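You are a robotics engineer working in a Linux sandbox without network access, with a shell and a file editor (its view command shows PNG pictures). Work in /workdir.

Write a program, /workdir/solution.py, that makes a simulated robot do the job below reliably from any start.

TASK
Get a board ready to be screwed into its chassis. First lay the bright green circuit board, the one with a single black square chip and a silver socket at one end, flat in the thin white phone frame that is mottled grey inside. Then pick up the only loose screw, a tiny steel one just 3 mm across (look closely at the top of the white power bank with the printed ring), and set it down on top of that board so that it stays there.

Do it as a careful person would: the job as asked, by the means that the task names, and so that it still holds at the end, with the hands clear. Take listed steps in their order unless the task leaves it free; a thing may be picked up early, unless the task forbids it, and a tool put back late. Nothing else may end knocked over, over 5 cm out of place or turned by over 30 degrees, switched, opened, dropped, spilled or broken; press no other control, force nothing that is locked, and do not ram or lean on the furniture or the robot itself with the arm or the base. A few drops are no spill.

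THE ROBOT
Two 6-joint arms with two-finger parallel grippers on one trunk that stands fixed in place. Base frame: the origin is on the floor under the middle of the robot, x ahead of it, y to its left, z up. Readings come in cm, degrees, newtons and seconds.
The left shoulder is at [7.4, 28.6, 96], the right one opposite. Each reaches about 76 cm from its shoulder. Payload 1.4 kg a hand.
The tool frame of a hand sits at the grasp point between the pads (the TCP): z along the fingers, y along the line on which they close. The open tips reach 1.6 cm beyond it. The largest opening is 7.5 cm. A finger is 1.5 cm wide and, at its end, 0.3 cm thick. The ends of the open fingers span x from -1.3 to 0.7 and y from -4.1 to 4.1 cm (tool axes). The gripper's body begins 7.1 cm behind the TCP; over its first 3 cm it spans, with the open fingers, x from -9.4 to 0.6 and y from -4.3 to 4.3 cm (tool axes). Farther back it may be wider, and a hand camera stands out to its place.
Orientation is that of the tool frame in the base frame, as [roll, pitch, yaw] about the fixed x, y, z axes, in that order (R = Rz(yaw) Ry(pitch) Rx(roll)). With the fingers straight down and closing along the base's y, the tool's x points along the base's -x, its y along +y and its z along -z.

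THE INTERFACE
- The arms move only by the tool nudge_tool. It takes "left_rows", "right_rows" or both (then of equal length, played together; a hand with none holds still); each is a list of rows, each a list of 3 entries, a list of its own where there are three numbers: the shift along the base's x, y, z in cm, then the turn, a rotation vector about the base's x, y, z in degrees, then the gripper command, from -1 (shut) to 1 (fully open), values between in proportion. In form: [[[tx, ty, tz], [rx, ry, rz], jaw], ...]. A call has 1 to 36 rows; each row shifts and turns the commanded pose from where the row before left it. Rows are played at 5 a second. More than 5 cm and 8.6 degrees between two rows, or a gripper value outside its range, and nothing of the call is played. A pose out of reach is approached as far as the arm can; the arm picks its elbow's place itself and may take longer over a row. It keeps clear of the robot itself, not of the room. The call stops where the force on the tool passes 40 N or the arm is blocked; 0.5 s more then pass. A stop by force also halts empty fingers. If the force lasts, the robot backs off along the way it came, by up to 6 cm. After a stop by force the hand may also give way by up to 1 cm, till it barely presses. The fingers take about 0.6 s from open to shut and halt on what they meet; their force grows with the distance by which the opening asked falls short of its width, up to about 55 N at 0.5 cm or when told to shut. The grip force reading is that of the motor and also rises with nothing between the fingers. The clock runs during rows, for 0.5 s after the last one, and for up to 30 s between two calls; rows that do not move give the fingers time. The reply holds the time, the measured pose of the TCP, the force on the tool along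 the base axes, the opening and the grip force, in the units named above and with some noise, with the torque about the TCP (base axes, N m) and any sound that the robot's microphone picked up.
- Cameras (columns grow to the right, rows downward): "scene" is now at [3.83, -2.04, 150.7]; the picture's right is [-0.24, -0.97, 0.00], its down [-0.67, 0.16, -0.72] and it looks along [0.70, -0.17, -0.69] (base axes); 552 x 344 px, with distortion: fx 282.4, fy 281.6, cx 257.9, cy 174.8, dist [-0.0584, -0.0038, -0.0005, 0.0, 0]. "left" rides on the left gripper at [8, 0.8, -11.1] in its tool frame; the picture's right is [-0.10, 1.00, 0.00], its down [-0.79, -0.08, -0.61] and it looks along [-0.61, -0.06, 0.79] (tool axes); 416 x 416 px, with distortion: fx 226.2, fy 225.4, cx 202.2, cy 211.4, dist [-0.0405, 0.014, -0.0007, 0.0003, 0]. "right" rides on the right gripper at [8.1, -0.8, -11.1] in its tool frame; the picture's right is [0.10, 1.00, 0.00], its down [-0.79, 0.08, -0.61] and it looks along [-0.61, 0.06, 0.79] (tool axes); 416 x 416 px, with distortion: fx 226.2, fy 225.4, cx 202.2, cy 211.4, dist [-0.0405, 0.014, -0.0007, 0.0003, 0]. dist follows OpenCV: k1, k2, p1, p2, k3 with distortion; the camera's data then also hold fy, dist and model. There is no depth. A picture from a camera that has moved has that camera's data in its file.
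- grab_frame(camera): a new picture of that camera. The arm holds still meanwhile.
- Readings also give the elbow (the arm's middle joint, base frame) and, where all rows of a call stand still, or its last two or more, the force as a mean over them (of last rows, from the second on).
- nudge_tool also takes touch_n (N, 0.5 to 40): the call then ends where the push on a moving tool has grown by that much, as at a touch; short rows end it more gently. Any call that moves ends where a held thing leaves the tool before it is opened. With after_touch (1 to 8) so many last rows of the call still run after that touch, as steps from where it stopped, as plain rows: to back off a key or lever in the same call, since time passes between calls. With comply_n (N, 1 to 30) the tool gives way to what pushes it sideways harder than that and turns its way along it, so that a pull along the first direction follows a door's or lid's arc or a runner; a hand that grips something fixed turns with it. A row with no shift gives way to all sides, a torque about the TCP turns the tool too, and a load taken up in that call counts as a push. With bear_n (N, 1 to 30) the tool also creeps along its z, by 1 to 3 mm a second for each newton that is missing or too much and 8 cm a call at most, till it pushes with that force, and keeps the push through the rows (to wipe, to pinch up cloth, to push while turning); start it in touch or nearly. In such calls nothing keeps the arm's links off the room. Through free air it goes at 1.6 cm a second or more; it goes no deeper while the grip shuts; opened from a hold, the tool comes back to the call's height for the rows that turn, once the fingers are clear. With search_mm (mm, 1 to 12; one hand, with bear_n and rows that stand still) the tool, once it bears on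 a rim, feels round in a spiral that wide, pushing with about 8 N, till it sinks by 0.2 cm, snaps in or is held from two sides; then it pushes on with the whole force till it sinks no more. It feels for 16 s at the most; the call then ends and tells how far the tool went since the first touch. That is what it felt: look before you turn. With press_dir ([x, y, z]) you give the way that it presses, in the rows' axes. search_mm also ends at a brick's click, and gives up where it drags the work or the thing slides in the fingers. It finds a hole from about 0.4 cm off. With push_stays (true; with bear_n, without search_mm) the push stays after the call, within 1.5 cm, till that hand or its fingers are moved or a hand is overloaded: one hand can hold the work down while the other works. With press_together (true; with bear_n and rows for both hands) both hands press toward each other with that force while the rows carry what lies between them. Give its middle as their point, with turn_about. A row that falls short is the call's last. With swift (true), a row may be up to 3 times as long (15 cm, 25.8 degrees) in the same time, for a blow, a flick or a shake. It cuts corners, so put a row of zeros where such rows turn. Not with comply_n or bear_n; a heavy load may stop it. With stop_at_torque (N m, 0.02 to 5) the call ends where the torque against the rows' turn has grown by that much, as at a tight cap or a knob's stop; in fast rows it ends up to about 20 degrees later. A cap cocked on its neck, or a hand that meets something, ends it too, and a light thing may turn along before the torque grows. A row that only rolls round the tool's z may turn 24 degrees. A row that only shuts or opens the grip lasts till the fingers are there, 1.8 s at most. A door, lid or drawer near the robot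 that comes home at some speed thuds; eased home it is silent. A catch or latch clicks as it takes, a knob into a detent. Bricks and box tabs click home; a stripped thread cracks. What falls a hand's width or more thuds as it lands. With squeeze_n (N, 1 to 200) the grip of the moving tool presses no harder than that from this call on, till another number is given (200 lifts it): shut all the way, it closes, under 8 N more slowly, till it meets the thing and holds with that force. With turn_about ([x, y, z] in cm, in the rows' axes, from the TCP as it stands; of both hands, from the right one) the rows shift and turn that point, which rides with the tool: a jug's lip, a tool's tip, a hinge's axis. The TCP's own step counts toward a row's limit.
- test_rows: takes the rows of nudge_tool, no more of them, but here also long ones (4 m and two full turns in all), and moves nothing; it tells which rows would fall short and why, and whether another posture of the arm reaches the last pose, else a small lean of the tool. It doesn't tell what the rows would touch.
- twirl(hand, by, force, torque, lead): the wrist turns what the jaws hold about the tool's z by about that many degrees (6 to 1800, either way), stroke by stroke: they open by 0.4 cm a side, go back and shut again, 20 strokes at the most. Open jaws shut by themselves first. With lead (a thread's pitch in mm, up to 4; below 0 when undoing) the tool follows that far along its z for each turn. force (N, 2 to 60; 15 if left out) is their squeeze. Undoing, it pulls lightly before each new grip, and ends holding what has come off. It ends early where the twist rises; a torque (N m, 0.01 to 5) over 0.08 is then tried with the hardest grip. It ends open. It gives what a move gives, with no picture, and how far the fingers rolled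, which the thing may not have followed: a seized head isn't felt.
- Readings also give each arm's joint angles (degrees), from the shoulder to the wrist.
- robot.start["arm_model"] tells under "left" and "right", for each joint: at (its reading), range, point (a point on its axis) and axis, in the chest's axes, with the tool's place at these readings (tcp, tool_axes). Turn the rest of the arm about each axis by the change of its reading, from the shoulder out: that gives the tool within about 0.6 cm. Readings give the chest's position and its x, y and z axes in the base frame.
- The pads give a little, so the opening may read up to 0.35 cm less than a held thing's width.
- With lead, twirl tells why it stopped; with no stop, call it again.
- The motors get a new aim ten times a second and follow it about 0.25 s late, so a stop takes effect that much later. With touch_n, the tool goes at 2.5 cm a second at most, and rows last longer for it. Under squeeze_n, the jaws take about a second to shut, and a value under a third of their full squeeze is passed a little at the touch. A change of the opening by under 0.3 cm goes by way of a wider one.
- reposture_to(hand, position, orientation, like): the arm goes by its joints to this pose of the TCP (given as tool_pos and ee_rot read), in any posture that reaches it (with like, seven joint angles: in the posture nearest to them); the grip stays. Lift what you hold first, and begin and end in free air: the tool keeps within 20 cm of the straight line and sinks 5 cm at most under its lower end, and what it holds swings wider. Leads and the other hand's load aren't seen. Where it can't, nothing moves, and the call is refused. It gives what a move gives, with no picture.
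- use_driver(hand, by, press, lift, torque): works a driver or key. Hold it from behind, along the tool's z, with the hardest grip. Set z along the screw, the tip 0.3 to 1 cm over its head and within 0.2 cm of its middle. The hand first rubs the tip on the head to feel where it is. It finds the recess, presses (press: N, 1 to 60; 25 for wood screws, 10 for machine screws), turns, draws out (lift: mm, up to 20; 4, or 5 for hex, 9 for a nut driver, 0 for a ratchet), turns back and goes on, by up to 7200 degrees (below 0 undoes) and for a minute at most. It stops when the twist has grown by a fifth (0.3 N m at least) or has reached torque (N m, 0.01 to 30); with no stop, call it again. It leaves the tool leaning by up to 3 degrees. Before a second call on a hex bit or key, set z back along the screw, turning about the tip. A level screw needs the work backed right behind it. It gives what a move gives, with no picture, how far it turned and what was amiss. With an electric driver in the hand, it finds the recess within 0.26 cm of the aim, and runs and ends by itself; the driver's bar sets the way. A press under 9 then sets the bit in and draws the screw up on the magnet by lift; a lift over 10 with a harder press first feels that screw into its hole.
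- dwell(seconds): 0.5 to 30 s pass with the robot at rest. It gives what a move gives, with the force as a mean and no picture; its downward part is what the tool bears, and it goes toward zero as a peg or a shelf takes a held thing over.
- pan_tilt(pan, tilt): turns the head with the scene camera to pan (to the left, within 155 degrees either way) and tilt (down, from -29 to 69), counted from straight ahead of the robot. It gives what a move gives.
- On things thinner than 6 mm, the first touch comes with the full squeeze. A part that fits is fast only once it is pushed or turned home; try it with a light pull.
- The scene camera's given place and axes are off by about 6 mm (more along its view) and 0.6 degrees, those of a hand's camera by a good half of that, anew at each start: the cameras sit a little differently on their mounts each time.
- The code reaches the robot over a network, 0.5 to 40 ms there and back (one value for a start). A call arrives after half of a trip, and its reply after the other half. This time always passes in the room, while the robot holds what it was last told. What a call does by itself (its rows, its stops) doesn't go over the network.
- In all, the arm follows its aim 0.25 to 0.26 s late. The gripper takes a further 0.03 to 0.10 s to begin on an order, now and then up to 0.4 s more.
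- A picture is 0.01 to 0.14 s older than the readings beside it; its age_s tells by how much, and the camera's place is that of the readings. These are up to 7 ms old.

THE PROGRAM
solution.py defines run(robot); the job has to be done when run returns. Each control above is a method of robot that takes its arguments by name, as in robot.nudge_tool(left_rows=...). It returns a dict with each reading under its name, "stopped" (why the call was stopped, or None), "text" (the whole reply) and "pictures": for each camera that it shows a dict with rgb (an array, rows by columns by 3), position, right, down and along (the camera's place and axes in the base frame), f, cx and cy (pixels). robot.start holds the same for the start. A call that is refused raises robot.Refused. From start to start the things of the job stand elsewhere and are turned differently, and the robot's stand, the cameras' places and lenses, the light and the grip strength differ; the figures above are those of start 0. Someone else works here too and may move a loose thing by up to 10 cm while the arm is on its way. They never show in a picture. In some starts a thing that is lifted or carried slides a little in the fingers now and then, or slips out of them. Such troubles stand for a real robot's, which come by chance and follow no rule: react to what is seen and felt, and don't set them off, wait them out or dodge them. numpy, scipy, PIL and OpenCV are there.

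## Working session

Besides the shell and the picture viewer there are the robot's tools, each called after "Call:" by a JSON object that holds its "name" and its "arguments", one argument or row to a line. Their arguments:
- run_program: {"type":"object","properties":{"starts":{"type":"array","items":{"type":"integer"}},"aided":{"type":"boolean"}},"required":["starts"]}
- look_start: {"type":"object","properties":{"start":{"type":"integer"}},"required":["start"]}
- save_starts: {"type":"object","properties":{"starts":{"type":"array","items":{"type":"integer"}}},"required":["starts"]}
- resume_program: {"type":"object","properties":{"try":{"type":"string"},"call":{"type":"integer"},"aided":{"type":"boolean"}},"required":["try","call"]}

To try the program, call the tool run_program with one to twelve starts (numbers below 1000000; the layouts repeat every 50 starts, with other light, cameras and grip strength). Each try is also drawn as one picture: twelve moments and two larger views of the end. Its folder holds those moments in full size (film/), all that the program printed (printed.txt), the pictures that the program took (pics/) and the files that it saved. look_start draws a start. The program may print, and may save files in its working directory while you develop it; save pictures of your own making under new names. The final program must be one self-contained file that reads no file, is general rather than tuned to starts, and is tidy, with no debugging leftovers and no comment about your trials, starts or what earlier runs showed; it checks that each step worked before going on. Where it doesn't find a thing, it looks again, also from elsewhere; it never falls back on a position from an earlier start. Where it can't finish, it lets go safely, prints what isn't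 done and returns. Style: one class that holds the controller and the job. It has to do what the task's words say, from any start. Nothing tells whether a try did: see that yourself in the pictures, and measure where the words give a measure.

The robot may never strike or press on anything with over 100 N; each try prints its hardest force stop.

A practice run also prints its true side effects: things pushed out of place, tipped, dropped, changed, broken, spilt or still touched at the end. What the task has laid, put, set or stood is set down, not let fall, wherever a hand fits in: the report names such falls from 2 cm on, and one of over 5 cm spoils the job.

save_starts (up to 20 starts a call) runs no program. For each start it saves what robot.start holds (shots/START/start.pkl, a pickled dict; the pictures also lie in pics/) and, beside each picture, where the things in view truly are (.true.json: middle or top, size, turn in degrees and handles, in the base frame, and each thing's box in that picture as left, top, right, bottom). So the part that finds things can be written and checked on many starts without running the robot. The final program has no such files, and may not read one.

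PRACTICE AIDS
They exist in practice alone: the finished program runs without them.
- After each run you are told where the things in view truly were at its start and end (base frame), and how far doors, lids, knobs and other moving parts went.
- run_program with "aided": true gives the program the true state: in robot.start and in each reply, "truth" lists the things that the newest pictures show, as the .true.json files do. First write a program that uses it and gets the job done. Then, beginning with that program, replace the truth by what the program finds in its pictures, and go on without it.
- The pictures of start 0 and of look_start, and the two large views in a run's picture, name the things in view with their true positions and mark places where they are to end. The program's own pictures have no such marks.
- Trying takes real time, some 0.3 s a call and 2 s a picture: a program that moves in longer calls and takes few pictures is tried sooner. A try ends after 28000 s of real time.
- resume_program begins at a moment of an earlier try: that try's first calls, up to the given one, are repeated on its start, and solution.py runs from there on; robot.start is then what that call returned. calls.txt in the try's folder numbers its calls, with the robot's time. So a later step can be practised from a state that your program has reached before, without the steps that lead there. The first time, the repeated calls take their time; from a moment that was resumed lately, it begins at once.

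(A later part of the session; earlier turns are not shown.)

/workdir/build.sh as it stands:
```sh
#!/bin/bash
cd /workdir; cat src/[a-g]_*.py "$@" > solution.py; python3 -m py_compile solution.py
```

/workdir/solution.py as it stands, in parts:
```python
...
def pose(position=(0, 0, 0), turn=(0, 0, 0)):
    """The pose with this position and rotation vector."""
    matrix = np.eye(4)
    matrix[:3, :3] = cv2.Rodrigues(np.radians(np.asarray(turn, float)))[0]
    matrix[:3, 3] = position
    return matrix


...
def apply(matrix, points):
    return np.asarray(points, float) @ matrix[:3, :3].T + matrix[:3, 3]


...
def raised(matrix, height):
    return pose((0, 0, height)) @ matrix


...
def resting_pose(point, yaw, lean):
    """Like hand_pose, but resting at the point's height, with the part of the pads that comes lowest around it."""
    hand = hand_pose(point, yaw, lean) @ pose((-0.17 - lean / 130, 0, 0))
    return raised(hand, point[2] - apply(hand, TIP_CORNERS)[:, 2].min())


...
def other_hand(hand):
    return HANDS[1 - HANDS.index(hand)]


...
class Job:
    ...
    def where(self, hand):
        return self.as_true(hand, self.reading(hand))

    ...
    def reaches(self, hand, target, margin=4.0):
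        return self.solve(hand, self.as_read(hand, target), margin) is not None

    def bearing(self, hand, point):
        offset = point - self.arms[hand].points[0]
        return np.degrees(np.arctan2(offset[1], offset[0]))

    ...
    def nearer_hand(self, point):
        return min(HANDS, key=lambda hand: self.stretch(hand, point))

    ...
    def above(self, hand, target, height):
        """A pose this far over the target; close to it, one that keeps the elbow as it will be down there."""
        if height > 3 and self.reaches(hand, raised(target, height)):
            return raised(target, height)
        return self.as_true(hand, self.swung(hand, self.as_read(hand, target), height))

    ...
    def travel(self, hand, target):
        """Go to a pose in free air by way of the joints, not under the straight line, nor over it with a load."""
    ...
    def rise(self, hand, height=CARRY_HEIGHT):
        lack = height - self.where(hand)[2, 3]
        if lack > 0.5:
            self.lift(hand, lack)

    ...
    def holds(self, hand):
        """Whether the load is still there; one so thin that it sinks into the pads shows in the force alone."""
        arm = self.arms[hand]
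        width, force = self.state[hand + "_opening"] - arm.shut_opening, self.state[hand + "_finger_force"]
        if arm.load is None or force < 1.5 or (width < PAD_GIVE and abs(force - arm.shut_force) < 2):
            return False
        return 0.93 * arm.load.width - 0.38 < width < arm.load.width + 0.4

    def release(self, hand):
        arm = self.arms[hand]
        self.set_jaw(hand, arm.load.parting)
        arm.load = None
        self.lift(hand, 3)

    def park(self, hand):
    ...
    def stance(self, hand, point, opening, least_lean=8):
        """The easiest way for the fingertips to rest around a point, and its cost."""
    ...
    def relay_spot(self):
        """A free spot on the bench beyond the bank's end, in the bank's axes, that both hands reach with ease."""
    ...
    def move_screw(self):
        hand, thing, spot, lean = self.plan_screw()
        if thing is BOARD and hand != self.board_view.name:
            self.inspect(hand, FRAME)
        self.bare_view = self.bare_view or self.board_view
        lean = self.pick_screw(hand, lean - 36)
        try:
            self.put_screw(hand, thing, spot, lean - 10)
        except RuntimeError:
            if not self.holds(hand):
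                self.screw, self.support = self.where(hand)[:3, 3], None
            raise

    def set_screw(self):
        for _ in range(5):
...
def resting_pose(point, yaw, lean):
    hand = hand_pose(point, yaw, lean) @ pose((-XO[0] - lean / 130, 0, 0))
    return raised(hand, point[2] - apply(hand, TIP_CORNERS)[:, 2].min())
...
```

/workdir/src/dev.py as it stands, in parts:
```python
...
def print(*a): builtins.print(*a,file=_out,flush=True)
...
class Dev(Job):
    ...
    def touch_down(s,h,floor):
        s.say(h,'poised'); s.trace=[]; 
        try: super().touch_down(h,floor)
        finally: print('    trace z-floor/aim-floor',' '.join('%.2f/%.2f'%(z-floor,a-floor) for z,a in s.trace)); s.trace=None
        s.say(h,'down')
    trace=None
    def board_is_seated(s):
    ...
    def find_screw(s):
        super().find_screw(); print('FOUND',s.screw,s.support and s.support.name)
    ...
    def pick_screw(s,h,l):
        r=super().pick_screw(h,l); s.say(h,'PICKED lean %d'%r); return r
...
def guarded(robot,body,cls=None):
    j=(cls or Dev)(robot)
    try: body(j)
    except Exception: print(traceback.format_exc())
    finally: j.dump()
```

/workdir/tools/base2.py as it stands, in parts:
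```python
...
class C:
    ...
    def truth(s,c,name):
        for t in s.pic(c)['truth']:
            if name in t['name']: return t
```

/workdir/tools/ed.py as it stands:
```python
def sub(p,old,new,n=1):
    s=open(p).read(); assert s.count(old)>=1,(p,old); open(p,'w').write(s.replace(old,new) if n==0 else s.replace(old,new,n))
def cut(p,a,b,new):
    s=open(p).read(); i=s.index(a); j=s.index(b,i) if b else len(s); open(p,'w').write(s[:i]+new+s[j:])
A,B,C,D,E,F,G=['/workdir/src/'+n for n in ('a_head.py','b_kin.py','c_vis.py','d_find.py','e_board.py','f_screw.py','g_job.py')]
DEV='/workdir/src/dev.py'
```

```bash
cd /workdir && python3 - <<'E'
exec(open('tools/ed.py').read())
sub(F,'''        finally:
            self.screw, self.support = self.where(hand)[:3, 3], landmark
''','''        except RuntimeError:
            if not self.holds(hand):
                self.screw, self.support = self.where(hand)[:3, 3], landmark
            raise
        self.screw, self.support = self.where(hand)[:3, 3], landmark
''')
E
cat > /tmp/t18.py <<'E'
class Dev4(Dev):
    tilt=None; tossed=False
    def look(s,c):
        v=super().look(c); t=s.truth.get('tiny loose screw')
        if t and t['centre'][2]<78.2 and not s.holds(c if c!='scene' else 'left'):
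            if t['tilt']!=s.tilt: print('STATE tilt',t['tilt'])
            s.tilt=t['tilt']
        return v
    def closeup(j,h):
        j.tilt=None; y=j.bearing(h,j.screw); P=apply(pose(j.screw,(0,0,y)),(5,0,0)); P[2]=79.3
        for lean in range(30,48,3):
            T=resting_pose(P,y,lean)
            if j.reaches(h,T): break
        j.travel(h,raised(T,1)); j.look(h)
    def set_screw(j):
        rng=np.random.default_rng(int(j.places['board'][0,3]*100)+len(j.troubles))
        j.bare_view=j.bare_view or j.board_view
        for k in range(6):
            if j.tossed: break
            j.find_screw(); h=j.nearer_hand(j.screw)
            if k: j.park(other_hand(h)); j.closeup(h)
            if j.tilt: break
            j.pick_screw(h,8); j.rise(h); P=apply(j.places['power bank'],j.relay_spot())+[2,0,0]
            T=resting_pose(P,j.bearing(h,P)+rng.choice([-70,-35,0,35,70]),53)
            if not j.reaches(h,T): T=resting_pose(P,j.bearing(h,P),53)
            j.travel(h,raised(T,4.2)); j.travel(h,raised(T,3.0)); j.screw,j.support=j.where(h)[:3,3],None; print('TOSS'); j.release(h)
        j.tossed=True; j.troubles=j.troubles if j.poor_grips else []
        super().set_screw()
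def body(j):
    j.run()
    try:
        P=j.screw if j.screw is not None else j.places['board'][:3,3]; h=j.nearer_hand(P); P=np.r_[P[:2],76.8]
        st=j.stance(h,P,.7); j.travel(h,j.above(h,resting_pose(P,st.yaw,st.lean),1.8)); print('FINAL'); j.look(h); j.park(h)
    except Exception as e: print('no final look',e)
def run(robot): guarded(robot,body,Dev4)
E
./build.sh src/dev.py /tmp/t18.py; cd /tmp && python3 -c "
import runpy; g=runpy.run_path('/workdir/solution.py'); print('Dev4' in g)"
```

```text
True
```

Call:
{"name": "run_program", "arguments": {
  "starts": [20,21,22,23,26,27,30,31],
  "aided": true
}}

```text
start 20: the program ran to its end; ended at 82 s after 46 calls; force stops 0; side effects: none; picture: runs/048_start20/film.png
truly, at the start (base frame, cm): charging board middle [44.5, -17.5, 76.3], turned 77.0 degrees; white phone frame middle [57.2, -7.6, 76.3], turned -116.0 degrees; power bank button middle [45.4, 6.9, 77.9], slid to -0.0 (shut 0.0, open 0.2); wireless power bank middle [42.9, 15.0, 76.9], turned 0.0 degrees; red opened phone middle [63.5, 7.0, 76.4], turned -90.0 degrees
truly, at the end (base frame, cm): charging board middle [57.1, -7.4, 76.9], turned 63.0 degrees; white phone frame middle [56.8, -7.4, 76.3], turned -116.0 degrees; power bank button middle [45.4, 6.9, 77.9], slid to -0.0 (shut 0.0, open 0.2); red opened phone middle [63.5, 7.0, 76.4], turned -90.0 degrees; hot plate dial middle [78.5, -7.8, 78.8], turned to -50.0 degrees (shut -50.0, open 50.0); wireless power bank middle [42.9, 15.0, 76.9], turned 0.0 degrees; hot plate power button middle [79.3, 4.8, 79.1], slid to -0.0 (shut 0.0, open 0.2); screen hot plate middle [85.0, -2.0, 79.6], turned -90.0 degrees; battery charger middle [82.5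, -25.0, 77.4], turned -90.0 degrees; charger lid middle [83.6, -24.9, 79.3], turned to -0.0 degrees (shut 0.0, open 105.0); gold back cover middle [78.0, 15.5, 76.3], turned -4.0 degrees; screen hot plate cord middle [95.5, -13.8, 78.3]; alcohol spray bottle middle [96.0, 5.5, 87.2], turned -90.0 degrees; screen hot plate plug middle [99.0, -16.0, 87.0], turned -90.0 degrees; cordless soldering iron middle [79.2, -46.5, 78.6], turned 0.0 degrees; soldering iron rest middle [77.4, -46.5, 77.4], turned 0.0 degrees
truly, parts that move: power bank button slides from 0 (shut) to 2 (open) mm: -0 at the start, -0 to -0 on the way, -0 at the end; hot plate dial turns from -50 (shut) to 50 (open) degrees: -50 at the start, -50 to -50 on the way, -50 at the end; charger lid turns from 0 (shut) to 105 (open) degrees: -0 at the start, -0 to -0 on the way, -0 at the end; alcohol spray bottle trigger turns from 0 (shut) to 20 (open) degrees: -0 at the start, -0 to -0 on the way, -0 at the end; hot plate power button slides from 0 (shut) to 2 (open) mm: -0 at the start, -0 to -0 on the way, -0 at the end

start 21: the program ran to its end; ended at 124 s after 70 calls; force stops 0; side effects: none; picture: runs/048_start21/film.png
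truly, at the start (base frame, cm): charging board middle [36.4, -8.7, 76.3], turned -123.0 degrees; white phone frame middle [48.0, -7.0, 76.3], turned -90.0 degrees; wireless power bank middle [42.9, 10.0, 76.9], turned 0.0 degrees; power bank button middle [45.4, 1.9, 77.9], slid to -0.0 (shut 0.0, open 0.2); red opened phone middle [63.5, 2.0, 76.4], turned -90.0 degrees; hot plate dial middle [78.5, -12.8, 78.8], turned to -50.0 degrees (shut -50.0, open 50.0)
truly, at the end (base frame, cm): charging board middle [48.0, -6.6, 76.9], turned -90.0 degrees; white phone frame middle [48.0, -7.0, 76.3], turned -90.0 degrees; power bank button middle [45.4, 1.9, 77.9], slid to -0.0 (shut 0.0, open 0.2); wireless power bank middle [42.9, 10.0, 76.9], turned 0.0 degrees; red opened phone middle [63.5, 2.0, 76.4], turned -90.0 degrees; hot plate dial middle [78.5, -12.8, 78.8], turned to -50.0 degrees (shut -50.0, open 50.0); hot plate power button middle [79.3, -0.2, 79.1], slid to -0.0 (shut 0.0, open 0.2); gold back cover middle [78.0, 10.5, 76.3], turned -4.0 degrees; screen hot plate middle [85.0, -7.0, 79.6], turned -90.0 degrees; battery charger middle [82.5, -30.0, 77.4], turned -90.0 degrees; charger lid middle [83.6, -29.9, 79.3], turned to -0.0 degrees (shut 0.0, open 105.0)
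truly, parts that move: power bank button slides from 0 (shut) to 2 (open) mm: -0 at the start, -0 to -0 on the way, -0 at the end; hot plate dial turns from -50 (shut) to 50 (open) degrees: -50 at the start, -50 to -50 on the way, -50 at the end; hot plate power button slides from 0 (shut) to 2 (open) mm: -0 at the start, -0 to -0 on the way, -0 at the end; charger lid turns from 0 (shut) to 105 (open) degrees: -0 at the start, -0 to -0 on the way, -0 at the end; charger power button slides from 0 (shut) to 2 (open) mm: -0 at the start, -0 to -0 on the way, -0 at the end

start 22: the program ran to its end; ended at 105 s after 51 calls; force stops 0; side effects: none; picture: runs/048_start22/film.png
truly, at the start (base frame, cm): charging board middle [35.3, -13.2, 76.3], turned -11.0 degrees; white phone frame middle [53.5, -5.1, 76.3], turned 18.0 degrees; power bank button middle [45.4, 11.9, 77.9], slid to -0.0 (shut 0.0, open 0.2); wireless power bank middle [42.9, 20.0, 76.9], turned 0.0 degrees; red opened phone middle [63.5, 12.0, 76.4], turned -90.0 degrees
truly, at the end (base frame, cm): charging board middle [52.9, -5.6, 76.9], turned -162.0 degrees; white phone frame middle [53.5, -5.1, 76.3], turned 18.0 degrees; power bank button middle [45.4, 11.9, 77.9], slid to -0.0 (shut 0.0, open 0.2); red opened phone middle [63.5, 12.0, 76.4], turned -90.0 degrees; hot plate dial middle [78.5, -2.8, 78.8], turned to -50.0 degrees (shut -50.0, open 50.0); wireless power bank middle [42.9, 20.0, 76.9], turned 0.0 degrees; charger power button middle [77.7, -23.2, 78.5], slid to -0.0 (shut 0.0, open 0.2); hot plate power button middle [79.3, 9.8, 79.1], slid to -0.0 (shut 0.0, open 0.2); battery charger middle [82.5, -20.0, 77.4], turned -90.0 degrees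; screen hot plate middle [85.0, 3.0, 79.6], turned -90.0 degrees; charger lid middle [83.7, -19.9, 79.3], turned to -0.0 degrees (shut 0.0, open 105.0); gold back cover middle [78.0, 20.5, 76.3], turned -4.0 degrees; cordless soldering iron middle [79.2, -41.5, 78.6], turned 0.0 degrees; soldering iron rest middle [77.4, -41.5, 77.4], turned 0.0 degrees
truly, parts that move: power bank button slides from 0 (shut) to 2 (open) mm: -0 at the start, -0 to -0 on the way, -0 at the end; hot plate dial turns from -50 (shut) to 50 (open) degrees: -50 at the start, -50 to -50 on the way, -50 at the end; charger lid turns from 0 (shut) to 105 (open) degrees: -0 at the start, -0 to -0 on the way, -0 at the end; hot plate power button slides from 0 (shut) to 2 (open) mm: -0 at the start, -0 to -0 on the way, -0 at the end; charger power button slides from 0 (shut) to 2 (open) mm: -0 at the start, -0 to -0 on the way, -0 at the end

start 23: the program ran to its end; ended at 132 s after 74 calls; force stops 0; side effects: none; picture: runs/048_start23/film.png
truly, at the start (base frame, cm): charging board middle [40.5, -29.1, 76.3], turned -76.0 degrees; white phone frame middle [54.9, -15.8, 76.3], turned 111.0 degrees; power bank button middle [50.4, 6.9, 77.9], slid to -0.0 (shut 0.0, open 0.2); wireless power bank middle [47.9, 15.0, 76.9], turned 0.0 degrees
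truly, at the end (base frame, cm): charging board middle [55.0, -16.1, 76.9], turned -70.0 degrees; white phone frame middle [54.9, -15.8, 76.3], turned 111.0 degrees; power bank button middle [50.4, 6.9, 77.9], slid to -0.0 (shut 0.0, open 0.2); red opened phone middle [68.5, 7.0, 76.4], turned -90.0 degrees; hot plate dial middle [83.5, -7.8, 78.8], turned to -50.0 degrees (shut -50.0, open 50.0); charger power button middle [82.7, -28.2, 78.5], slid to -0.0 (shut 0.0, open 0.2); wireless power bank middle [47.9, 15.0, 76.9], turned 0.0 degrees; battery charger middle [87.5, -25.0, 77.4], turned -90.0 degrees; charger lid middle [88.6, -24.9, 79.3], turned to -0.0 degrees (shut 0.0, open 105.0); screen hot plate middle [90.0, -2.0, 79.6], turned -90.0 degrees; cordless soldering iron middle [84.2, -46.5, 78.6], turned 0.0 degrees; soldering iron rest middle [82.4, -46.5, 77.4], turned 0.0 degrees; gold back cover middle [83.0, 15.5, 76.3], turned -4.0 degrees
truly, parts that move: power bank button slides from 0 (shut) to 2 (open) mm: -0 at the start, -0 to -0 on the way, -0 at the end; hot plate dial turns from -50 (shut) to 50 (open) degrees: -50 at the start, -50 to -50 on the way, -50 at the end; charger lid turns from 0 (shut) to 105 (open) degrees: -0 at the start, -0 to -0 on the way, -0 at the end; hot plate power button slides from 0 (shut) to 2 (open) mm: -0 at the start, -0 to -0 on the way, -0 at the end; soldering iron power button slides from 0 (shut) to 2 (open) mm: -0 at the start, -0 to -0 on the way, -0 at the end; charger power button slides from 0 (shut) to 2 (open) mm: -0 at the start, -0 to -0 on the way, -0 at the end

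start 26: the program ran to its end; ended at 79 s after 42 calls; force stops 0; side effects: none; picture: runs/048_start26/film.png
truly, at the start (base frame, cm): charging board middle [37.4, -21.1, 76.3], turned 78.0 degrees; white phone frame middle [50.2, -6.0, 76.3], turned 161.0 degrees; wireless power bank middle [47.9, 15.0, 76.9], turned 0.0 degrees; power bank button middle [50.4, 6.9, 77.9], slid to -0.0 (shut 0.0, open 0.2); red opened phone middle [68.5, 7.0, 76.4], turned -90.0 degrees
truly, at the end (base frame, cm): charging board middle [50.9, -6.0, 76.9], turned 161.0 degrees; white phone frame middle [50.2, -6.0, 76.3], turned 161.0 degrees; power bank button middle [50.4, 6.9, 77.9], slid to -0.0 (shut 0.0, open 0.2); wireless power bank middle [47.9, 15.0, 76.9], turned 0.0 degrees; red opened phone middle [68.5, 7.0, 76.4], turned -90.0 degrees; hot plate dial middle [83.5, -7.8, 78.8], turned to -50.0 degrees (shut -50.0, open 50.0); gold back cover middle [83.0, 15.5, 76.3], turned -4.0 degrees; screen hot plate middle [90.0, -2.0, 79.6], turned -90.0 degrees; battery charger middle [87.5, -25.0, 77.4], turned -90.0 degrees; charger lid middle [88.6, -24.9, 79.3], turned to -0.0 degrees (shut 0.0, open 105.0)
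truly, parts that move: power bank button slides from 0 (shut) to 2 (open) mm: -0 at the start, -0 to -0 on the way, -0 at the end; hot plate dial turns from -50 (shut) to 50 (open) degrees: -50 at the start, -50 to -50 on the way, -50 at the end; charger lid turns from 0 (shut) to 105 (open) degrees: -0 at the start, -0 to -0 on the way, -0 at the end; hot plate power button slides from 0 (shut) to 2 (open) mm: -0 at the start, -0 to -0 on the way, -0 at the end

start 27: the program ran to its end; ended at 83 s after 42 calls; force stops 0; side effects: none; picture: runs/048_start27/film.png
truly, at the start (base frame, cm): charging board middle [56.0, -27.9, 76.3], turned 62.0 degrees; white phone frame middle [57.9, -12.9, 76.3], turned -10.0 degrees; wireless power bank middle [47.9, 10.0, 76.9], turned 0.0 degrees; power bank button middle [50.4, 1.9, 77.9], slid to -0.0 (shut 0.0, open 0.2); red opened phone middle [68.5, 2.0, 76.4], turned -90.0 degrees
truly, at the end (base frame, cm): charging board middle [57.9, -12.8, 76.9], turned 171.0 degrees; white phone frame middle [57.9, -12.9, 76.3], turned -10.0 degrees; power bank button middle [50.4, 1.9, 77.9], slid to -0.0 (shut 0.0, open 0.2); red opened phone middle [68.5, 2.0, 76.4], turned -90.0 degrees; wireless power bank middle [47.9, 10.0, 76.9], turned 0.0 degrees; hot plate dial middle [83.5, -12.8, 78.8], turned to -50.0 degrees (shut -50.0, open 50.0); hot plate power button middle [84.3, -0.2, 79.1], slid to -0.0 (shut 0.0, open 0.2); charger power button middle [82.7, -33.2, 78.5], slid to -0.0 (shut 0.0, open 0.2); screen hot plate middle [90.0, -7.0, 79.6], turned -90.0 degrees; gold back cover middle [83.0, 10.5, 76.3], turned -4.0 degrees; battery charger middle [87.5, -30.0, 77.4],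 turned -90.0 degrees; charger lid middle [88.6, -29.9, 79.3], turned to -0.0 degrees (shut 0.0, open 105.0)
truly, parts that move: power bank button slides from 0 (shut) to 2 (open) mm: -0 at the start, -0 to -0 on the way, -0 at the end; hot plate dial turns from -50 (shut) to 50 (open) degrees: -50 at the start, -50 to -50 on the way, -50 at the end; charger lid turns from 0 (shut) to 105 (open) degrees: -0 at the start, -0 to -0 on the way, -0 at the end; hot plate power button slides from 0 (shut) to 2 (open) mm: -0 at the start, -0 to -0 on the way, -0 at the end; charger power button slides from 0 (shut) to 2 (open) mm: -0 at the start, -0 to -0 on the way, -0 at the end

start 30: the program ran to its end; ended at 83 s after 41 calls; force stops 0; side effects: none; picture: runs/048_start30/film.png
truly, at the start (base frame, cm): charging board middle [44.9, -29.5, 76.3], turned 121.0 degrees; white phone frame middle [53.0, -9.2, 76.3], turned -173.0 degrees; wireless power bank middle [47.9, 10.0, 76.9], turned 0.0 degrees; power bank button middle [50.4, 1.9, 77.9], slid to -0.0 (shut 0.0, open 0.2); red opened phone middle [68.5, 2.0, 76.4], turned -90.0 degrees
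truly, at the end (base frame, cm): charging board middle [53.7, -8.5, 76.9], turned -172.0 degrees; white phone frame middle [53.0, -9.2, 76.3], turned -173.0 degrees; power bank button middle [50.4, 1.9, 77.9], slid to -0.0 (shut 0.0, open 0.2); red opened phone middle [68.5, 2.0, 76.4], turned -90.0 degrees; wireless power bank middle [47.9, 10.0, 76.9], turned 0.0 degrees; hot plate power button middle [84.3, -0.2, 79.1], slid to -0.0 (shut 0.0, open 0.2); screen hot plate middle [90.0, -7.0, 79.6], turned -90.0 degrees; gold back cover middle [83.0, 10.5, 76.3], turned -4.0 degrees; battery charger middle [87.5, -30.0, 77.4], turned -90.0 degrees; charger lid middle [88.6, -29.9, 79.3], turned to -0.0 degrees (shut 0.0, open 105.0)
truly, parts that move: power bank button slides from 0 (shut) to 2 (open) mm: -0 at the start, -0 to -0 on the way, -0 at the end; hot plate dial turns from -50 (shut) to 50 (open) degrees: -50 at the start, -50 to -50 on the way, -50 at the end; charger lid turns from 0 (shut) to 105 (open) degrees: -0 at the start, -0 to -0 on the way, -0 at the end; hot plate power button slides from 0 (shut) to 2 (open) mm: -0 at the start, -0 to -0 on the way, -0 at the end; charger power button slides from 0 (shut) to 2 (open) mm: -0 at the start, -0 to -0 on the way, -0 at the end

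start 31: the program ran to its end; ended at 309 s after 152 calls; force stops 0; side effects: none; picture: runs/048_start31/film.png
truly, at the start (base frame, cm): charging board middle [40.1, -16.1, 76.3], turned 1.0 degrees; white phone frame middle [57.7, -8.0, 76.3], turned -169.0 degrees; wireless power bank middle [42.9, 10.0, 76.9], turned 0.0 degrees; power bank button middle [45.4, 1.9, 77.9], slid to -0.0 (shut 0.0, open 0.2); red opened phone middle [63.5, 2.0, 76.4], turned -90.0 degrees
truly, at the end (base frame, cm): charging board middle [55.2, -15.0, 76.9], turned -172.0 degrees; white phone frame middle [55.2, -14.8, 76.3], turned -172.0 degrees; power bank button middle [45.4, 1.9, 77.9], slid to -0.0 (shut 0.0, open 0.2); red opened phone middle [63.5, 2.0, 76.4], turned -90.0 degrees; wireless power bank middle [42.9, 10.0, 76.9], turned 0.0 degrees; charger power button middle [77.7, -33.2, 78.5], slid to -0.0 (shut 0.0, open 0.2); screen hot plate middle [85.0, -7.0, 79.6], turned -90.0 degrees; battery charger middle [82.5, -30.0, 77.4], turned -90.0 degrees; charger lid middle [83.6, -29.9, 79.3], turned to -0.0 degrees (shut 0.0, open 105.0); gold back cover middle [78.0, 10.5, 76.3], turned -4.0 degrees; cordless soldering iron middle [79.2, -51.5, 78.6], turned 0.0 degrees; soldering iron rest middle [77.4, -51.5, 77.4], turned 0.0 degrees; screen hot plate plug middle [99.0, -21.0, 87.0], turned -90.0 degrees; alcohol spray bottle middle [96.0, 0.5, 87.2], turned -90.0 degrees
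truly, parts that move: power bank button slides from 0 (shut) to 2 (open) mm: -0 at the start, -0 to -0 on the way, -0 at the end; hot plate dial turns from -50 (shut) to 50 (open) degrees: -50 at the start, -50 to -50 on the way, -50 at the end; hot plate power button slides from 0 (shut) to 2 (open) mm: -0 at the start, -0 to -0 on the way, -0 at the end; charger lid turns from 0 (shut) to 105 (open) degrees: -0 at the start, -0 to -0 on the way, -0 at the end; charger power button slides from 0 (shut) to 2 (open) mm: -0 at the start, -0 to -0 on the way, -0 at the end
```

```bash
cd /workdir && tail -14 runs/048_start20/out.txt | cut -c1-200; python3 tools/res.py 048 | cut -c1-600
```

```text
    ~~~~~~~~~~~~~~~~~~^^
  File "solution.py", line 968, in find_screw
    searches = [(gap(BANK, last) + abs(along) / 10, self.search_bank, along) for along in (0, -5, 5)]
                 ~~~^^^^^^^^^^^^
  File "solution.py", line 965, in gap
    return distance_outside(thing, self.places[thing.name], point)
  File "solution.py", line 100, in distance_outside
    beyond = np.abs(apply(inverse(place), points)[..., :2]) - [thing.length / 2, thing.width / 2] + thing.corner
                    ~~~~~^^^^^^^^^^^^^^^^^^^^^^^^
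  File "solution.py", line 75, in apply
    return np.asarray(points, float) @ matrix[:3, :3].T + matrix[:3, 3]
           ~~~~~~~~~~~~~~~~~~~~~~~~~~^~~~~~~~~~~~~~~~~~
ValueError: matmul: Input operand 0 does not have enough dimensions (has 0, gufunc core with signature (n?,k),(k,m?)->(n?,m?) requires 1)

048_start20 board -0.1 0.3 0.6 yaw -1 t=82
    Traceback (most recent call last): | ValueError: matmul: Input operand 0 does not have enough dimensions (has 0, gufunc core wi
048_start21 board -0.4 0.0 0.6 yaw 0 t=124
    !: the right hand stopped: stopped in row 7 (right hand): the held thing left the tool; th | Traceback (most recent call last): | ValueError: matmul: Input operand 0 does not have enough dimensions (has 0, gufunc core wi
048_start22 board -0.7 -0.3 0.6 yaw 0 t=105
    Traceback (most recent call last): | ValueError: matmul: Input operand 0 does not have enough dimensions (has 0, gufunc core wi
048_start23 board -0.3 0.0 0.6 yaw -1 t=132
    !: the right hand stopped: stopped in row 11 (right hand): the held thing left the tool; t | Traceback (most recent call last): | ValueError: matmul: Input operand 0 does not have enough dimensions (has 0, gufunc core wi
048_start26 board -0.7 -0.2 0.6 yaw 0 t=79
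    Traceback (most recent call last): | ValueError: matmul: Input operand 0 does not have enough dimensions (has 0, gufunc core wi
048_start27 board -0.0 0.1 0.6 yaw 1 t=82
    Traceback (most recent call last): | ValueError: matmul: Input operand 0 does not have enough dimensions (has 0, gufunc core wi
048_start30 board -0.8 -0.6 0.6 yaw 1 t=83
    !: the right hand stopped: stopped in row 10 (right hand): the held thing left the tool; t | Traceback (most recent call last): | ValueError: matmul: Input operand 0 does not have enough dimensions (has 0, gufunc core wi
048_start31 board 0.0 0.2 0.6 yaw 0 t=309
    !: the right hand's camera doesn't find the frame. | !: the right hand stopped: stopped in row 8 (right hand): the held thing left the tool; th | !: the frame is no longer where it was. | !: the right hand stopped: stopped in row 17 (right hand): the held thing left the tool; t | Traceback (most recent call last): | ValueError: matmul: Input operand 0 does not have enough dimensions (has 0, gufunc core wi
```

```bash
cd /workdir && python3 - <<'E'
exec(open('tools/ed.py').read())
sub('/tmp/t18.py',"        j.bare_view=j.bare_view or j.board_view\n","")
sub('/tmp/t18.py',"j.find_screw(); h=j.nearer_hand(j.screw)\n","j.find_screw(); h=j.nearer_hand(j.screw); j.bare_view=j.bare_view or j.board_view\n")
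E
./build.sh src/dev.py /tmp/t18.py
```

```text
(no output)
```

Call:
{"name": "run_program", "arguments": {
  "starts": [70,71,72,73,76,77,80,81],
  "aided": true
}}

```text
start 70: the program ran to its end; ended at 300 s after 157 calls; force stops 0; side effects: none; picture: runs/049_start70/film.png
truly, at the start (base frame, cm): charging board middle [44.5, -17.5, 76.3], turned 77.0 degrees; white phone frame middle [57.2, -7.6, 76.3], turned -116.0 degrees; wireless power bank middle [42.9, 15.0, 76.9], turned 0.0 degrees; power bank button middle [45.4, 6.9, 77.9], slid to -0.0 (shut 0.0, open 0.2); red opened phone middle [63.5, 7.0, 76.4], turned -90.0 degrees
truly, at the end (base frame, cm): charging board middle [58.0, -7.3, 76.9], turned 62.0 degrees; white phone frame middle [57.2, -7.6, 76.3], turned -116.0 degrees; wireless power bank middle [42.9, 15.0, 76.9], turned 0.0 degrees; power bank button middle [45.4, 6.9, 77.9], slid to -0.0 (shut 0.0, open 0.2)
truly, parts that move: power bank button slides from 0 (shut) to 2 (open) mm: -0 at the start, -0 to -0 on the way, -0 at the end; hot plate dial turns from -50 (shut) to 50 (open) degrees: -50 at the start, -50 to -50 on the way, -50 at the end; hot plate power button slides from 0 (shut) to 2 (open) mm: -0 at the start, -0 to -0 on the way, -0 at the end; charger lid turns from 0 (shut) to 105 (open) degrees: -0 at the start, -0 to -0 on the way, -0 at the end; alcohol spray bottle trigger turns from 0 (shut) to 20 (open) degrees: -0 at the start, -0 to -0 on the way, -0 at the end

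start 71: the program ran to its end; ended at 3569 s after 1483 calls; force stops 0; side effects: loose screw tipped; picture: runs/049_start71/film.png
truly, at the start (base frame, cm): charging board middle [36.4, -8.7, 76.3], turned -123.0 degrees; white phone frame middle [48.0, -7.0, 76.3], turned -90.0 degrees; power bank button middle [45.4, 1.9, 77.9], slid to -0.0 (shut 0.0, open 0.2); wireless power bank middle [42.9, 10.0, 76.9], turned 0.0 degrees; red opened phone middle [63.5, 2.0, 76.4], turned -90.0 degrees
truly, at the end (base frame, cm): charging board middle [48.2, -6.6, 76.9], turned -91.0 degrees; white phone frame middle [48.0, -7.0, 76.3], turned -90.0 degrees; wireless power bank middle [42.9, 10.0, 76.9], turned 0.0 degrees
truly, parts that move: power bank button slides from 0 (shut) to 2 (open) mm: -0 at the start, -0 to -0 on the way, -0 at the end; hot plate dial turns from -50 (shut) to 50 (open) degrees: -50 at the start, -50 to -50 on the way, -50 at the end; charger lid turns from 0 (shut) to 105 (open) degrees: -0 at the start, -0 to -0 on the way, -0 at the end; hot plate power button slides from 0 (shut) to 2 (open) mm: -0 at the start, -0 to -0 on the way, -0 at the end; charger power button slides from 0 (shut) to 2 (open) mm: -0 at the start, -0 to -0 on the way, -0 at the end

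start 72: the program ran to its end; ended at 824 s after 409 calls; force stops 0; side effects: none; picture: runs/049_start72/film.png
truly, at the start (base frame, cm): charging board middle [35.3, -13.2, 76.3], turned -11.0 degrees; white phone frame middle [53.5, -5.1, 76.3], turned 18.0 degrees; power bank button middle [45.4, 11.9, 77.9], slid to -0.0 (shut 0.0, open 0.2); wireless power bank middle [42.9, 20.0, 76.9], turned 0.0 degrees; red opened phone middle [63.5, 12.0, 76.4], turned -90.0 degrees
truly, at the end (base frame, cm): charging board middle [52.7, -5.2, 76.9], turned -163.0 degrees; white phone frame middle [53.5, -5.1, 76.3], turned 18.0 degrees; wireless power bank middle [42.8, 19.9, 76.9], turned 0.0 degrees; power bank button middle [45.4, 11.8, 77.9], slid to -0.0 (shut 0.0, open 0.2)
truly, parts that move: power bank button slides from 0 (shut) to 2 (open) mm: -0 at the start, -0 to -0 on the way, -0 at the end; hot plate dial turns from -50 (shut) to 50 (open) degrees: -50 at the start, -50 to -50 on the way, -50 at the end; charger lid turns from 0 (shut) to 105 (open) degrees: -0 at the start, -0 to -0 on the way, -0 at the end; charger power button slides from 0 (shut) to 2 (open) mm: -0 at the start, -0 to -0 on the way, -0 at the end; hot plate power button slides from 0 (shut) to 2 (open) mm: -0 at the start, -0 to -0 on the way, -0 at the end; alcohol spray bottle trigger turns from 0 (shut) to 20 (open) degrees: -0 at the start, -0 to -0 on the way, -0 at the end; soldering iron power button slides from 0 (shut) to 2 (open) mm: -0 at the start, -0 to -0 on the way, -0 at the end

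start 73: the program ran to its end; ended at 383 s after 206 calls; force stops 0; side effects: none; picture: runs/049_start73/film.png
truly, at the start (base frame, cm): charging board middle [40.5, -29.1, 76.3], turned -76.0 degrees; white phone frame middle [54.9, -15.8, 76.3], turned 111.0 degrees; power bank button middle [50.4, 6.9, 77.9], slid to -0.0 (shut 0.0, open 0.2); wireless power bank middle [47.9, 15.0, 76.9], turned 0.0 degrees
truly, at the end (base frame, cm): charging board middle [55.0, -15.6, 76.9], turned -70.0 degrees; white phone frame middle [54.9, -15.8, 76.3], turned 111.0 degrees; wireless power bank middle [47.8, 14.9, 76.9], turned 0.0 degrees; power bank button middle [50.3, 6.8, 77.9], slid to -0.0 (shut 0.0, open 0.2)
truly, parts that move: power bank button slides from 0 (shut) to 2 (open) mm: -0 at the start, -0 to -0 on the way, -0 at the end; hot plate dial turns from -50 (shut) to 50 (open) degrees: -50 at the start, -50 to -50 on the way, -50 at the end; charger lid turns from 0 (shut) to 105 (open) degrees: -0 at the start, -0 to -0 on the way, -0 at the end; hot plate power button slides from 0 (shut) to 2 (open) mm: -0 at the start, -0 to -0 on the way, -0 at the end; charger power button slides from 0 (shut) to 2 (open) mm: -0 at the start, -0 to -0 on the way, -0 at the end

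start 76: the program ran to its end; ended at 1841 s after 760 calls; force stops 0; side effects: loose screw tipped; picture: runs/049_start76/film.png
truly, at the start (base frame, cm): charging board middle [37.4, -21.1, 76.3], turned 78.0 degrees; white phone frame middle [50.2, -6.0, 76.3], turned 161.0 degrees; wireless power bank middle [47.9, 15.0, 76.9], turned 0.0 degrees; power bank button middle [50.4, 6.9, 77.9], slid to -0.0 (shut 0.0, open 0.2)
truly, at the end (base frame, cm): charging board middle [50.1, -6.0, 76.9], turned 161.0 degrees; white phone frame middle [50.2, -6.0, 76.3], turned 161.0 degrees; wireless power bank middle [47.9, 15.1, 76.9], turned 0.0 degrees; power bank button middle [50.4, 7.0, 77.9], slid to -0.0 (shut 0.0, open 0.2)
truly, parts that move: power bank button slides from 0 (shut) to 2 (open) mm: -0 at the start, -0 to -0 on the way, -0 at the end; hot plate dial turns from -50 (shut) to 50 (open) degrees: -50 at the start, -50 to -50 on the way, -50 at the end; charger lid turns from 0 (shut) to 105 (open) degrees: -0 at the start, -0 to -0 on the way, -0 at the end; hot plate power button slides from 0 (shut) to 2 (open) mm: -0 at the start, -0 to -0 on the way, -0 at the end; charger power button slides from 0 (shut) to 2 (open) mm: -0 at the start, -0 to -0 on the way, -0 at the end; alcohol spray bottle trigger turns from 0 (shut) to 20 (open) degrees: -0 at the start, -0 to -0 on the way, -0 at the end

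start 77: the program ran to its end; ended at 2347 s after 1191 calls; force stops 0; side effects: loose screw tipped; loose screw on the floor; bank key was changed; bank key was pressed out of turn; loose screw was dropped, not set down; picture: runs/049_start77/film.png
truly, at the start (base frame, cm): charging board middle [56.0, -27.9, 76.3], turned 62.0 degrees; white phone frame middle [57.9, -12.9, 76.3], turned -10.0 degrees; wireless power bank middle [47.9, 10.0, 76.9], turned 0.0 degrees; power bank button middle [50.4, 1.9, 77.9], slid to -0.0 (shut 0.0, open 0.2); red opened phone middle [68.5, 2.0, 76.4], turned -90.0 degrees
truly, at the end (base frame, cm): charging board middle [53.3, -11.4, 76.9], turned 170.0 degrees; white phone frame middle [52.8, -12.2, 76.3], turned -10.0 degrees; wireless power bank middle [48.6, 10.4, 76.9], turned 3.0 degrees
truly, parts that move: power bank button slides from 0 (shut) to 2 (open) mm: -0 at the start, -0 to 1.5 on the way, -0 at the end; hot plate dial turns from -50 (shut) to 50 (open) degrees: -50 at the start, -50 to -50 on the way, -50 at the end; charger lid turns from 0 (shut) to 105 (open) degrees: -0 at the start, -0 to -0 on the way, -0 at the end; hot plate power button slides from 0 (shut) to 2 (open) mm: -0 at the start, -0 to -0 on the way, -0 at the end; charger power button slides from 0 (shut) to 2 (open) mm: -0 at the start, -0 to -0 on the way, -0 at the end; alcohol spray bottle trigger turns from 0 (shut) to 20 (open) degrees: -0 at the start, -0 to -0 on the way, -0 at the end; right mat lid turns from 0 (shut) to 142 (open) degrees: -0 at the start, -0 to -0 on the way, -0 at the end; soldering iron power button slides from 0 (shut) to 2 (open) mm: -0 at the start, -0 to -0 on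 the way, -0 at the end

start 80: the program ran to its end; ended at 1402 s after 603 calls; force stops 0; side effects: none; picture: runs/049_start80/film.png
truly, at the start (base frame, cm): charging board middle [44.9, -29.5, 76.3], turned 121.0 degrees; white phone frame middle [53.0, -9.2, 76.3], turned -173.0 degrees; wireless power bank middle [47.9, 10.0, 76.9], turned 0.0 degrees; power bank button middle [50.4, 1.9, 77.9], slid to -0.0 (shut 0.0, open 0.2); red opened phone middle [68.5, 2.0, 76.4], turned -90.0 degrees
truly, at the end (base frame, cm): charging board middle [53.2, -8.5, 76.9], turned -173.0 degrees; white phone frame middle [53.0, -9.2, 76.3], turned -173.0 degrees; wireless power bank middle [48.0, 10.7, 76.9], turned 0.0 degrees
truly, parts that move: power bank button slides from 0 (shut) to 2 (open) mm: -0 at the start, -0 to -0 on the way, -0 at the end; hot plate dial turns from -50 (shut) to 50 (open) degrees: -50 at the start, -50 to -50 on the way, -50 at the end; charger lid turns from 0 (shut) to 105 (open) degrees: -0 at the start, -0 to -0 on the way, -0 at the end; hot plate power button slides from 0 (shut) to 2 (open) mm: -0 at the start, -0 to -0 on the way, -0 at the end; charger power button slides from 0 (shut) to 2 (open) mm: -0 at the start, -0 to -0 on the way, -0 at the end; alcohol spray bottle trigger turns from 0 (shut) to 20 (open) degrees: -0 at the start, -0 to -0 on the way, -0 at the end; right mat lid turns from 0 (shut) to 142 (open) degrees: -0 at the start, -0 to -0 on the way, -0 at the end

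start 81: the program ran to its end; ended at 1490 s after 839 calls; force stops 0; side effects: none; picture: runs/049_start81/film.png
truly, at the start (base frame, cm): charging board middle [40.1, -16.1, 76.3], turned 1.0 degrees; white phone frame middle [57.7, -8.0, 76.3], turned -169.0 degrees; wireless power bank middle [42.9, 10.0, 76.9], turned 0.0 degrees; power bank button middle [45.4, 1.9, 77.9], slid to -0.0 (shut 0.0, open 0.2); red opened phone middle [63.5, 2.0, 76.4], turned -90.0 degrees
truly, at the end (base frame, cm): charging board middle [53.2, -9.2, 76.9], turned -170.0 degrees; white phone frame middle [52.6, -9.6, 76.3], turned -169.0 degrees; wireless power bank middle [42.8, 10.4, 76.9], turned -1.0 degrees; power bank button middle [45.2, 2.3, 77.9], slid to -0.0 (shut 0.0, open 0.2)
truly, parts that move: power bank button slides from 0 (shut) to 2 (open) mm: -0 at the start, -0 to -0 on the way, -0 at the end; hot plate dial turns from -50 (shut) to 50 (open) degrees: -50 at the start, -50 to -50 on the way, -50 at the end; hot plate power button slides from 0 (shut) to 2 (open) mm: -0 at the start, -0 to -0 on the way, -0 at the end; charger lid turns from 0 (shut) to 105 (open) degrees: -0 at the start, -0 to -0 on the way, -0 at the end; charger power button slides from 0 (shut) to 2 (open) mm: -0 at the start, -0 to -0 on the way, -0 at the end
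```

```bash
cd /workdir; cat > tools/story.py <<'E'
import sys,glob,re
for d in sorted(glob.glob(f'/workdir/runs/{sys.argv[1]}*'),key=lambda d:int(d.split('start')[1])):
    ev=[]; k=0
    for l in open(d+'/out.txt').read().splitlines():
        m=re.search(r'look#(\d+)',l)
        if m: k=m[1]
        if l.startswith('Trouble'): ev.append('!'+re.sub(r'(the |hand |stopped|\(.*\)|; .*)','',l[9:])[:34].strip(' .:'))
        elif l.startswith(('TOSS','STANDUP','Not done','Traceback')): ev.append(l.replace('STANDUP ','UP'))
        elif l.startswith('STATE'): ev.append('t'+l.split()[-1])
        elif l.startswith('FOUND'): v=re.findall(r'-?\d+\.\d*',l); ev.append('#%s %s(%.0f,%.0f)'%(k,l.split()[-1][:2],float(v[0]),float(v[1])))
        elif 'PICKED' in l: ev.append('P%s%s %s/%.0f'%(l.split()[3],l.split()[2],l.split(' op ')[1].split()[0],float(l.split(' op ')[1].split()[1])))
    print(d[14:],' '.join(ev)[:int(sys.argv[2]) if len(sys.argv)>2 else 1500]); print()
E
python3 tools/story.py 049
```

```text
049_start70 !right :  in row 4 : held thing lef t0 #12 ba(43,17) Pl8 0.09/4 TOSS #17 No(41,-2) t116 #19 No(41,-0) Pr14 0.26/10 #23 No(41,-1) Pr14 0.07/5 #28 bo(58,-5)

049_start71 !right hand's camera doesn't find b t0 #17 ba(43,13) Pl8 0.25/7 TOSS #22 No(40,-4) t0 Pr8 0.25/9 TOSS #26 No(40,-2) t0 Pr8 0.25/8 TOSS t115 #56 No(40,-0) t115 #84 No(40,-0) !right doesn't come down where it s #115 No(40,-0) !screw is no longer where it was #141 ba(43,3) !screw is no longer where it was #152 No(40,0) !screw is no longer where it was !screw is nowhere to be seen !screw is nowhere to be seen !screw is nowhere to be seen #250 ba(43,2) !screw is no longer where it was #261 No(40,0) !screw is no longer where it was !screw is nowhere to be seen !screw is nowhere to be seen !screw is nowhere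 to be seen #359 No(40,-0) !screw is no longer where it was !screw is nowhere to be seen !screw is nowhere to be seen !screw is nowhere to be seen !screw is nowhere to be seen !screw is nowhere to be seen !screw is nowhere to be seen Not done: the screw isn't set on the board.

049_start72 t0 #10 ba(43,21) Pl8 0.26/10 TOSS t116 #39 No(39,-1) t116 #63 ba(46,25) !screw is no longer where it was #85 No(39,-1) Pr14 0.22/10 #89 No(39,-2) t90 Pr14 0.22/19 UP2 #93 No(39,-2) Pr0 0.22/9 #98 No(36,1) Pr14 0.0/58 #103 bo(51,-7)

049_start73 t0 #10 ba(48,17) Pl8 0.25/8 TOSS #15 No(45,1) t0 Pl8 0.0/54 TOSS #20 No(47,0) t116 #22 No(47,0) Pr14 0.23/9 #26 No(47,-0) t0 Pr14 0.0/54 #33 bo(54,-16)

049_start76 t0 #10 ba(48,16) Pl8 0.0/50 TOSS #15 No(45,2) t0 Pl8 0.08/4 TOSS t116 #41 No(45,3) t116 #43 No(44,3) !right doesn't come down where it s #54 No(44,3) Pr16 0.25/11 #59 No(45,3) !screw is no longer where it was #83 No(45,3) !screw is no longer where it was #106 No(45,3) !screw is no longer where it was !screw is nowhere to be seen !screw is nowhere to be seen !screw is nowhere to be seen !screw is nowhere to be seen !screw is nowhere to be seen !screw is nowhere to be seen Not done: the screw isn't set on the board.

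049_start77 t0 #11 ba(48,11) Pl8 0.03/28 TOSS #17 No(45,-2) t0 Pr8 0.06/4 TOSS #23 No(46,-1) t90 #25 No(46,-1) Pr14 0.25/10 #30 No(46,-1) Pr14 0.25/8 UP2 #35 No(46,-1) Pr6 0.25/9 #41 No(42,-2) t0 !fingers keep creeping away from sc #51 No(42,-2) !fingers keep creeping away from sc #62 No(37,-0) !fingers keep creeping away from sc #74 No(37,0) Pr14 0.0/33 #101 ba(51,14) !screw is no longer where it was !screw is nowhere to be seen !screw is nowhere to be seen !screw is nowhere to be seen #202 ba(49,1) !screw is no longer where it was !screw is nowhere to be seen !screw is nowhere to be seen #285 ba(49,1) Pr28 0.0/38 !screw is nowhere to be seen Not done: the screw isn't set on the board.

049_start80 !right :  in row 7 : held thing lef t0 #17 ba(48,12) Pl8 0.22/7 TOSS #22 No(45,-0) t116 #24 No(45,-0) Pr14 0.25/10 #27 No(45,-0) Pr16 0.0/36 t0 !screw is nowhere to be seen #61 No(47,1) !screw is no longer where it was !screw is nowhere to be seen !screw is nowhere to be seen !screw is nowhere to be seen !screw is nowhere to be seen !screw is nowhere to be seen Not done: the screw isn't set on the board.

049_start81 t0 #11 ba(43,11) Pl8 0.0/56 TOSS #16 No(42,-2) t0 Pr8 0.0/56 TOSS #21 No(39,-2) t0 !fingers missed screw #28 No(46,-4) Pr8 0.26/10 TOSS #31 No(38,-3) t0 Pr8 0.23/9 TOSS #36 No(41,-2) t115 #38 No(41,-2) Pr14 0.26/10 #44 No(41,-2) Pr14 0.26/10 UP2 #49 No(41,-2) Pr6 0.26/9 #62 No(37,-3) t0 !fingers keep creeping away from sc #73 No(36,-3) !fingers keep creeping away from sc #80 No(36,-3) !fingers keep creeping away from sc #89 No(36,-3) !fingers keep creeping away from sc #98 No(36,-3) !fingers keep creeping away from sc #105 No(36,-1) !fingers keep creeping away from sc Not done: the screw isn't set on the board.
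```

```bash
cd /workdir && grep -n "look#62 " -A48 runs/049_start81/out.txt | grep -v "spot\|poised" | cut -c1-190 | sed 's/board\[[^ ]* [^ ]* [^ ]*//' | head -44
```

```text
387:  look#62 right t=708 
389-    specks wood 25.6@[36.6 -3.3] 1.5@[39.  -9.5] 1.3@[33.6 -8.8]
390-FOUND [36.63 -3.34 76.  ] None
391-PLAN right board ((2, 0, 0.16), 8) 2.6s
392-    jaw 3.0 r true [36.   -4.14 84.16] lag [ 0.1   0.18 -0.07] [-0.  -0.  -0.4] F [-1.66, -1.62, 0.3] op 3.02 0.0  712.5
393-  look#63 right t=714 
395-    specks wood 26.2@[37.  -2.9] 1.7@[37.8 -0.6] 1.3@[38.3 -2.9]
397-    trace z-floor/aim-floor 2.30/1.60 2.27/1.25 2.25/0.90 2.32/1.81
398-    down r true [37.42 -2.4  76.86] lag [0.15 0.22 0.51] [ 0.3 -0.3 -0.1] F [-3.9, -2.7, 3.1] op 2.99 0.1  729.0
399-  look#64 right t=729  screw[36.8, -3.8, 76.1]/-150.0/0
400-STATE tilt 0
402-    specks wood 20.9@[37.  -2.8] 0.8@[32.9 -0.4] 0.7@[35.8 -3.8]
403-    sighted miss [-1.14  0.1  -0.48]
405-    trace z-floor/aim-floor 2.31/1.60 2.29/1.25 2.27/0.90 2.31/1.84
406-    down r true [36.75 -3.04 76.86] lag [0.14 0.19 0.48] [ 0.3 -0.3  0.1] F [-3.5, -3.2, 4.0] op 2.99 0.2  745.0
407-  look#65 right t=745 
409-    specks wood 13.0@[37.1 -2.8] 1.0@[34.8 -3.7] 0.7@[32.8 -0.4]
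410-    sighted miss [-0.2   0.08 -0.69]
411-    landed miss [-0.03  0.08  0.72] [ 0.4 -0.6  0. ] r true [36.75 -3.04 76.87] lag [0.14 0.19 0.48] [ 0.3 -0.3  0.1] F [-3.5, -3.2, 4.0] op 2.99 0.2  745.0
412-    jaw 0.9 r true [36.99 -2.7  76.86] lag [0.38 0.53 0.47] [ 0.8 -0.6 -0.1] F [-1.89, -1.85, 2.98] op 0.84 0.1  747.3
413-    jaw 3.0 r true [37.58 -2.23 77.82] lag [-0.13 -0.16 -0.94] [-0.8  0.8 -0. ] F [0.99, 0.42, -2.02] op 3.04 0.0  750.2
415-    trace z-floor/aim-floor 2.33/1.60 2.30/1.25 2.29/0.90 2.33/1.86
416-    down r true [37.02 -2.78 76.87] lag [0.14 0.24 0.47] [ 0.3 -0.3  0.1] F [-3.6, -4.3, 3.9] op 3.04 0.1  761.1
417-  look#66 right t=761  screw[36.8, -3.8, 76.1]/-150.0/0
419-    specks wood 18.1@[37.  -2.8] 1.0@[34.8 -3.5] 0.7@[35.9 -4.1]
420-    sighted miss [-0.62  0.06 -0.59]
422-    trace z-floor/aim-floor 2.31/1.60 2.29/1.25 2.26/0.90 2.31/1.83
423-    down r true [36.72 -3.03 76.85] lag [0.16 0.21 0.48] [ 0.5 -0.6  0.1] F [-4.4, -3.7, 3.7] op 3.04 0.0  777.1
424-  look#67 right t=777  screw[36.8, -3.8, 76.1]/-150.0/0
426-    specks wood 12.0@[37.1 -2.8] 1.1@[32.8  1.1] 1.1@[34.3 -5.6]
427-    sighted miss [-0.22  0.14 -0.68]
428-    landed miss [-0.06  0.14  0.71] [ 0.5 -0.4  0.4] r true [36.72 -3.03 76.86] lag [0.16 0.21 0.48] [ 0.5 -0.6  0.1] F [-4.4, -3.7, 3.7] op 3.04 0.0  777.1
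429-    jaw 0.9 r true [36.95 -2.68 76.87] lag [0.39 0.57 0.49] [ 1.  -0.7 -0. ] F [-2.02, -1.53, 3.32] op 0.9 0.6  779.4
430-    jaw 3.0 r true [37.34 -2.26 77.58] lag [-0.33 -0.2  -1.19] [-1.   1.2  0. ] F [-1.21, -1.37, -0.2] op 2.99 0.1  782.6
432-    trace z-floor/aim-floor 2.29/1.60 2.27/1.25 2.25/0.90 2.33/1.82
433-    down r true [36.93 -2.81 76.87] lag [0.11 0.23 0.51] [ 0.4 -0.5  0.1] F [-4.5, -3.8, 2.6] op 2.99 0.1  796.9
434-  look#68 right t=797  screw[36.7, -3.8, 76.1]/-150.0/0
```

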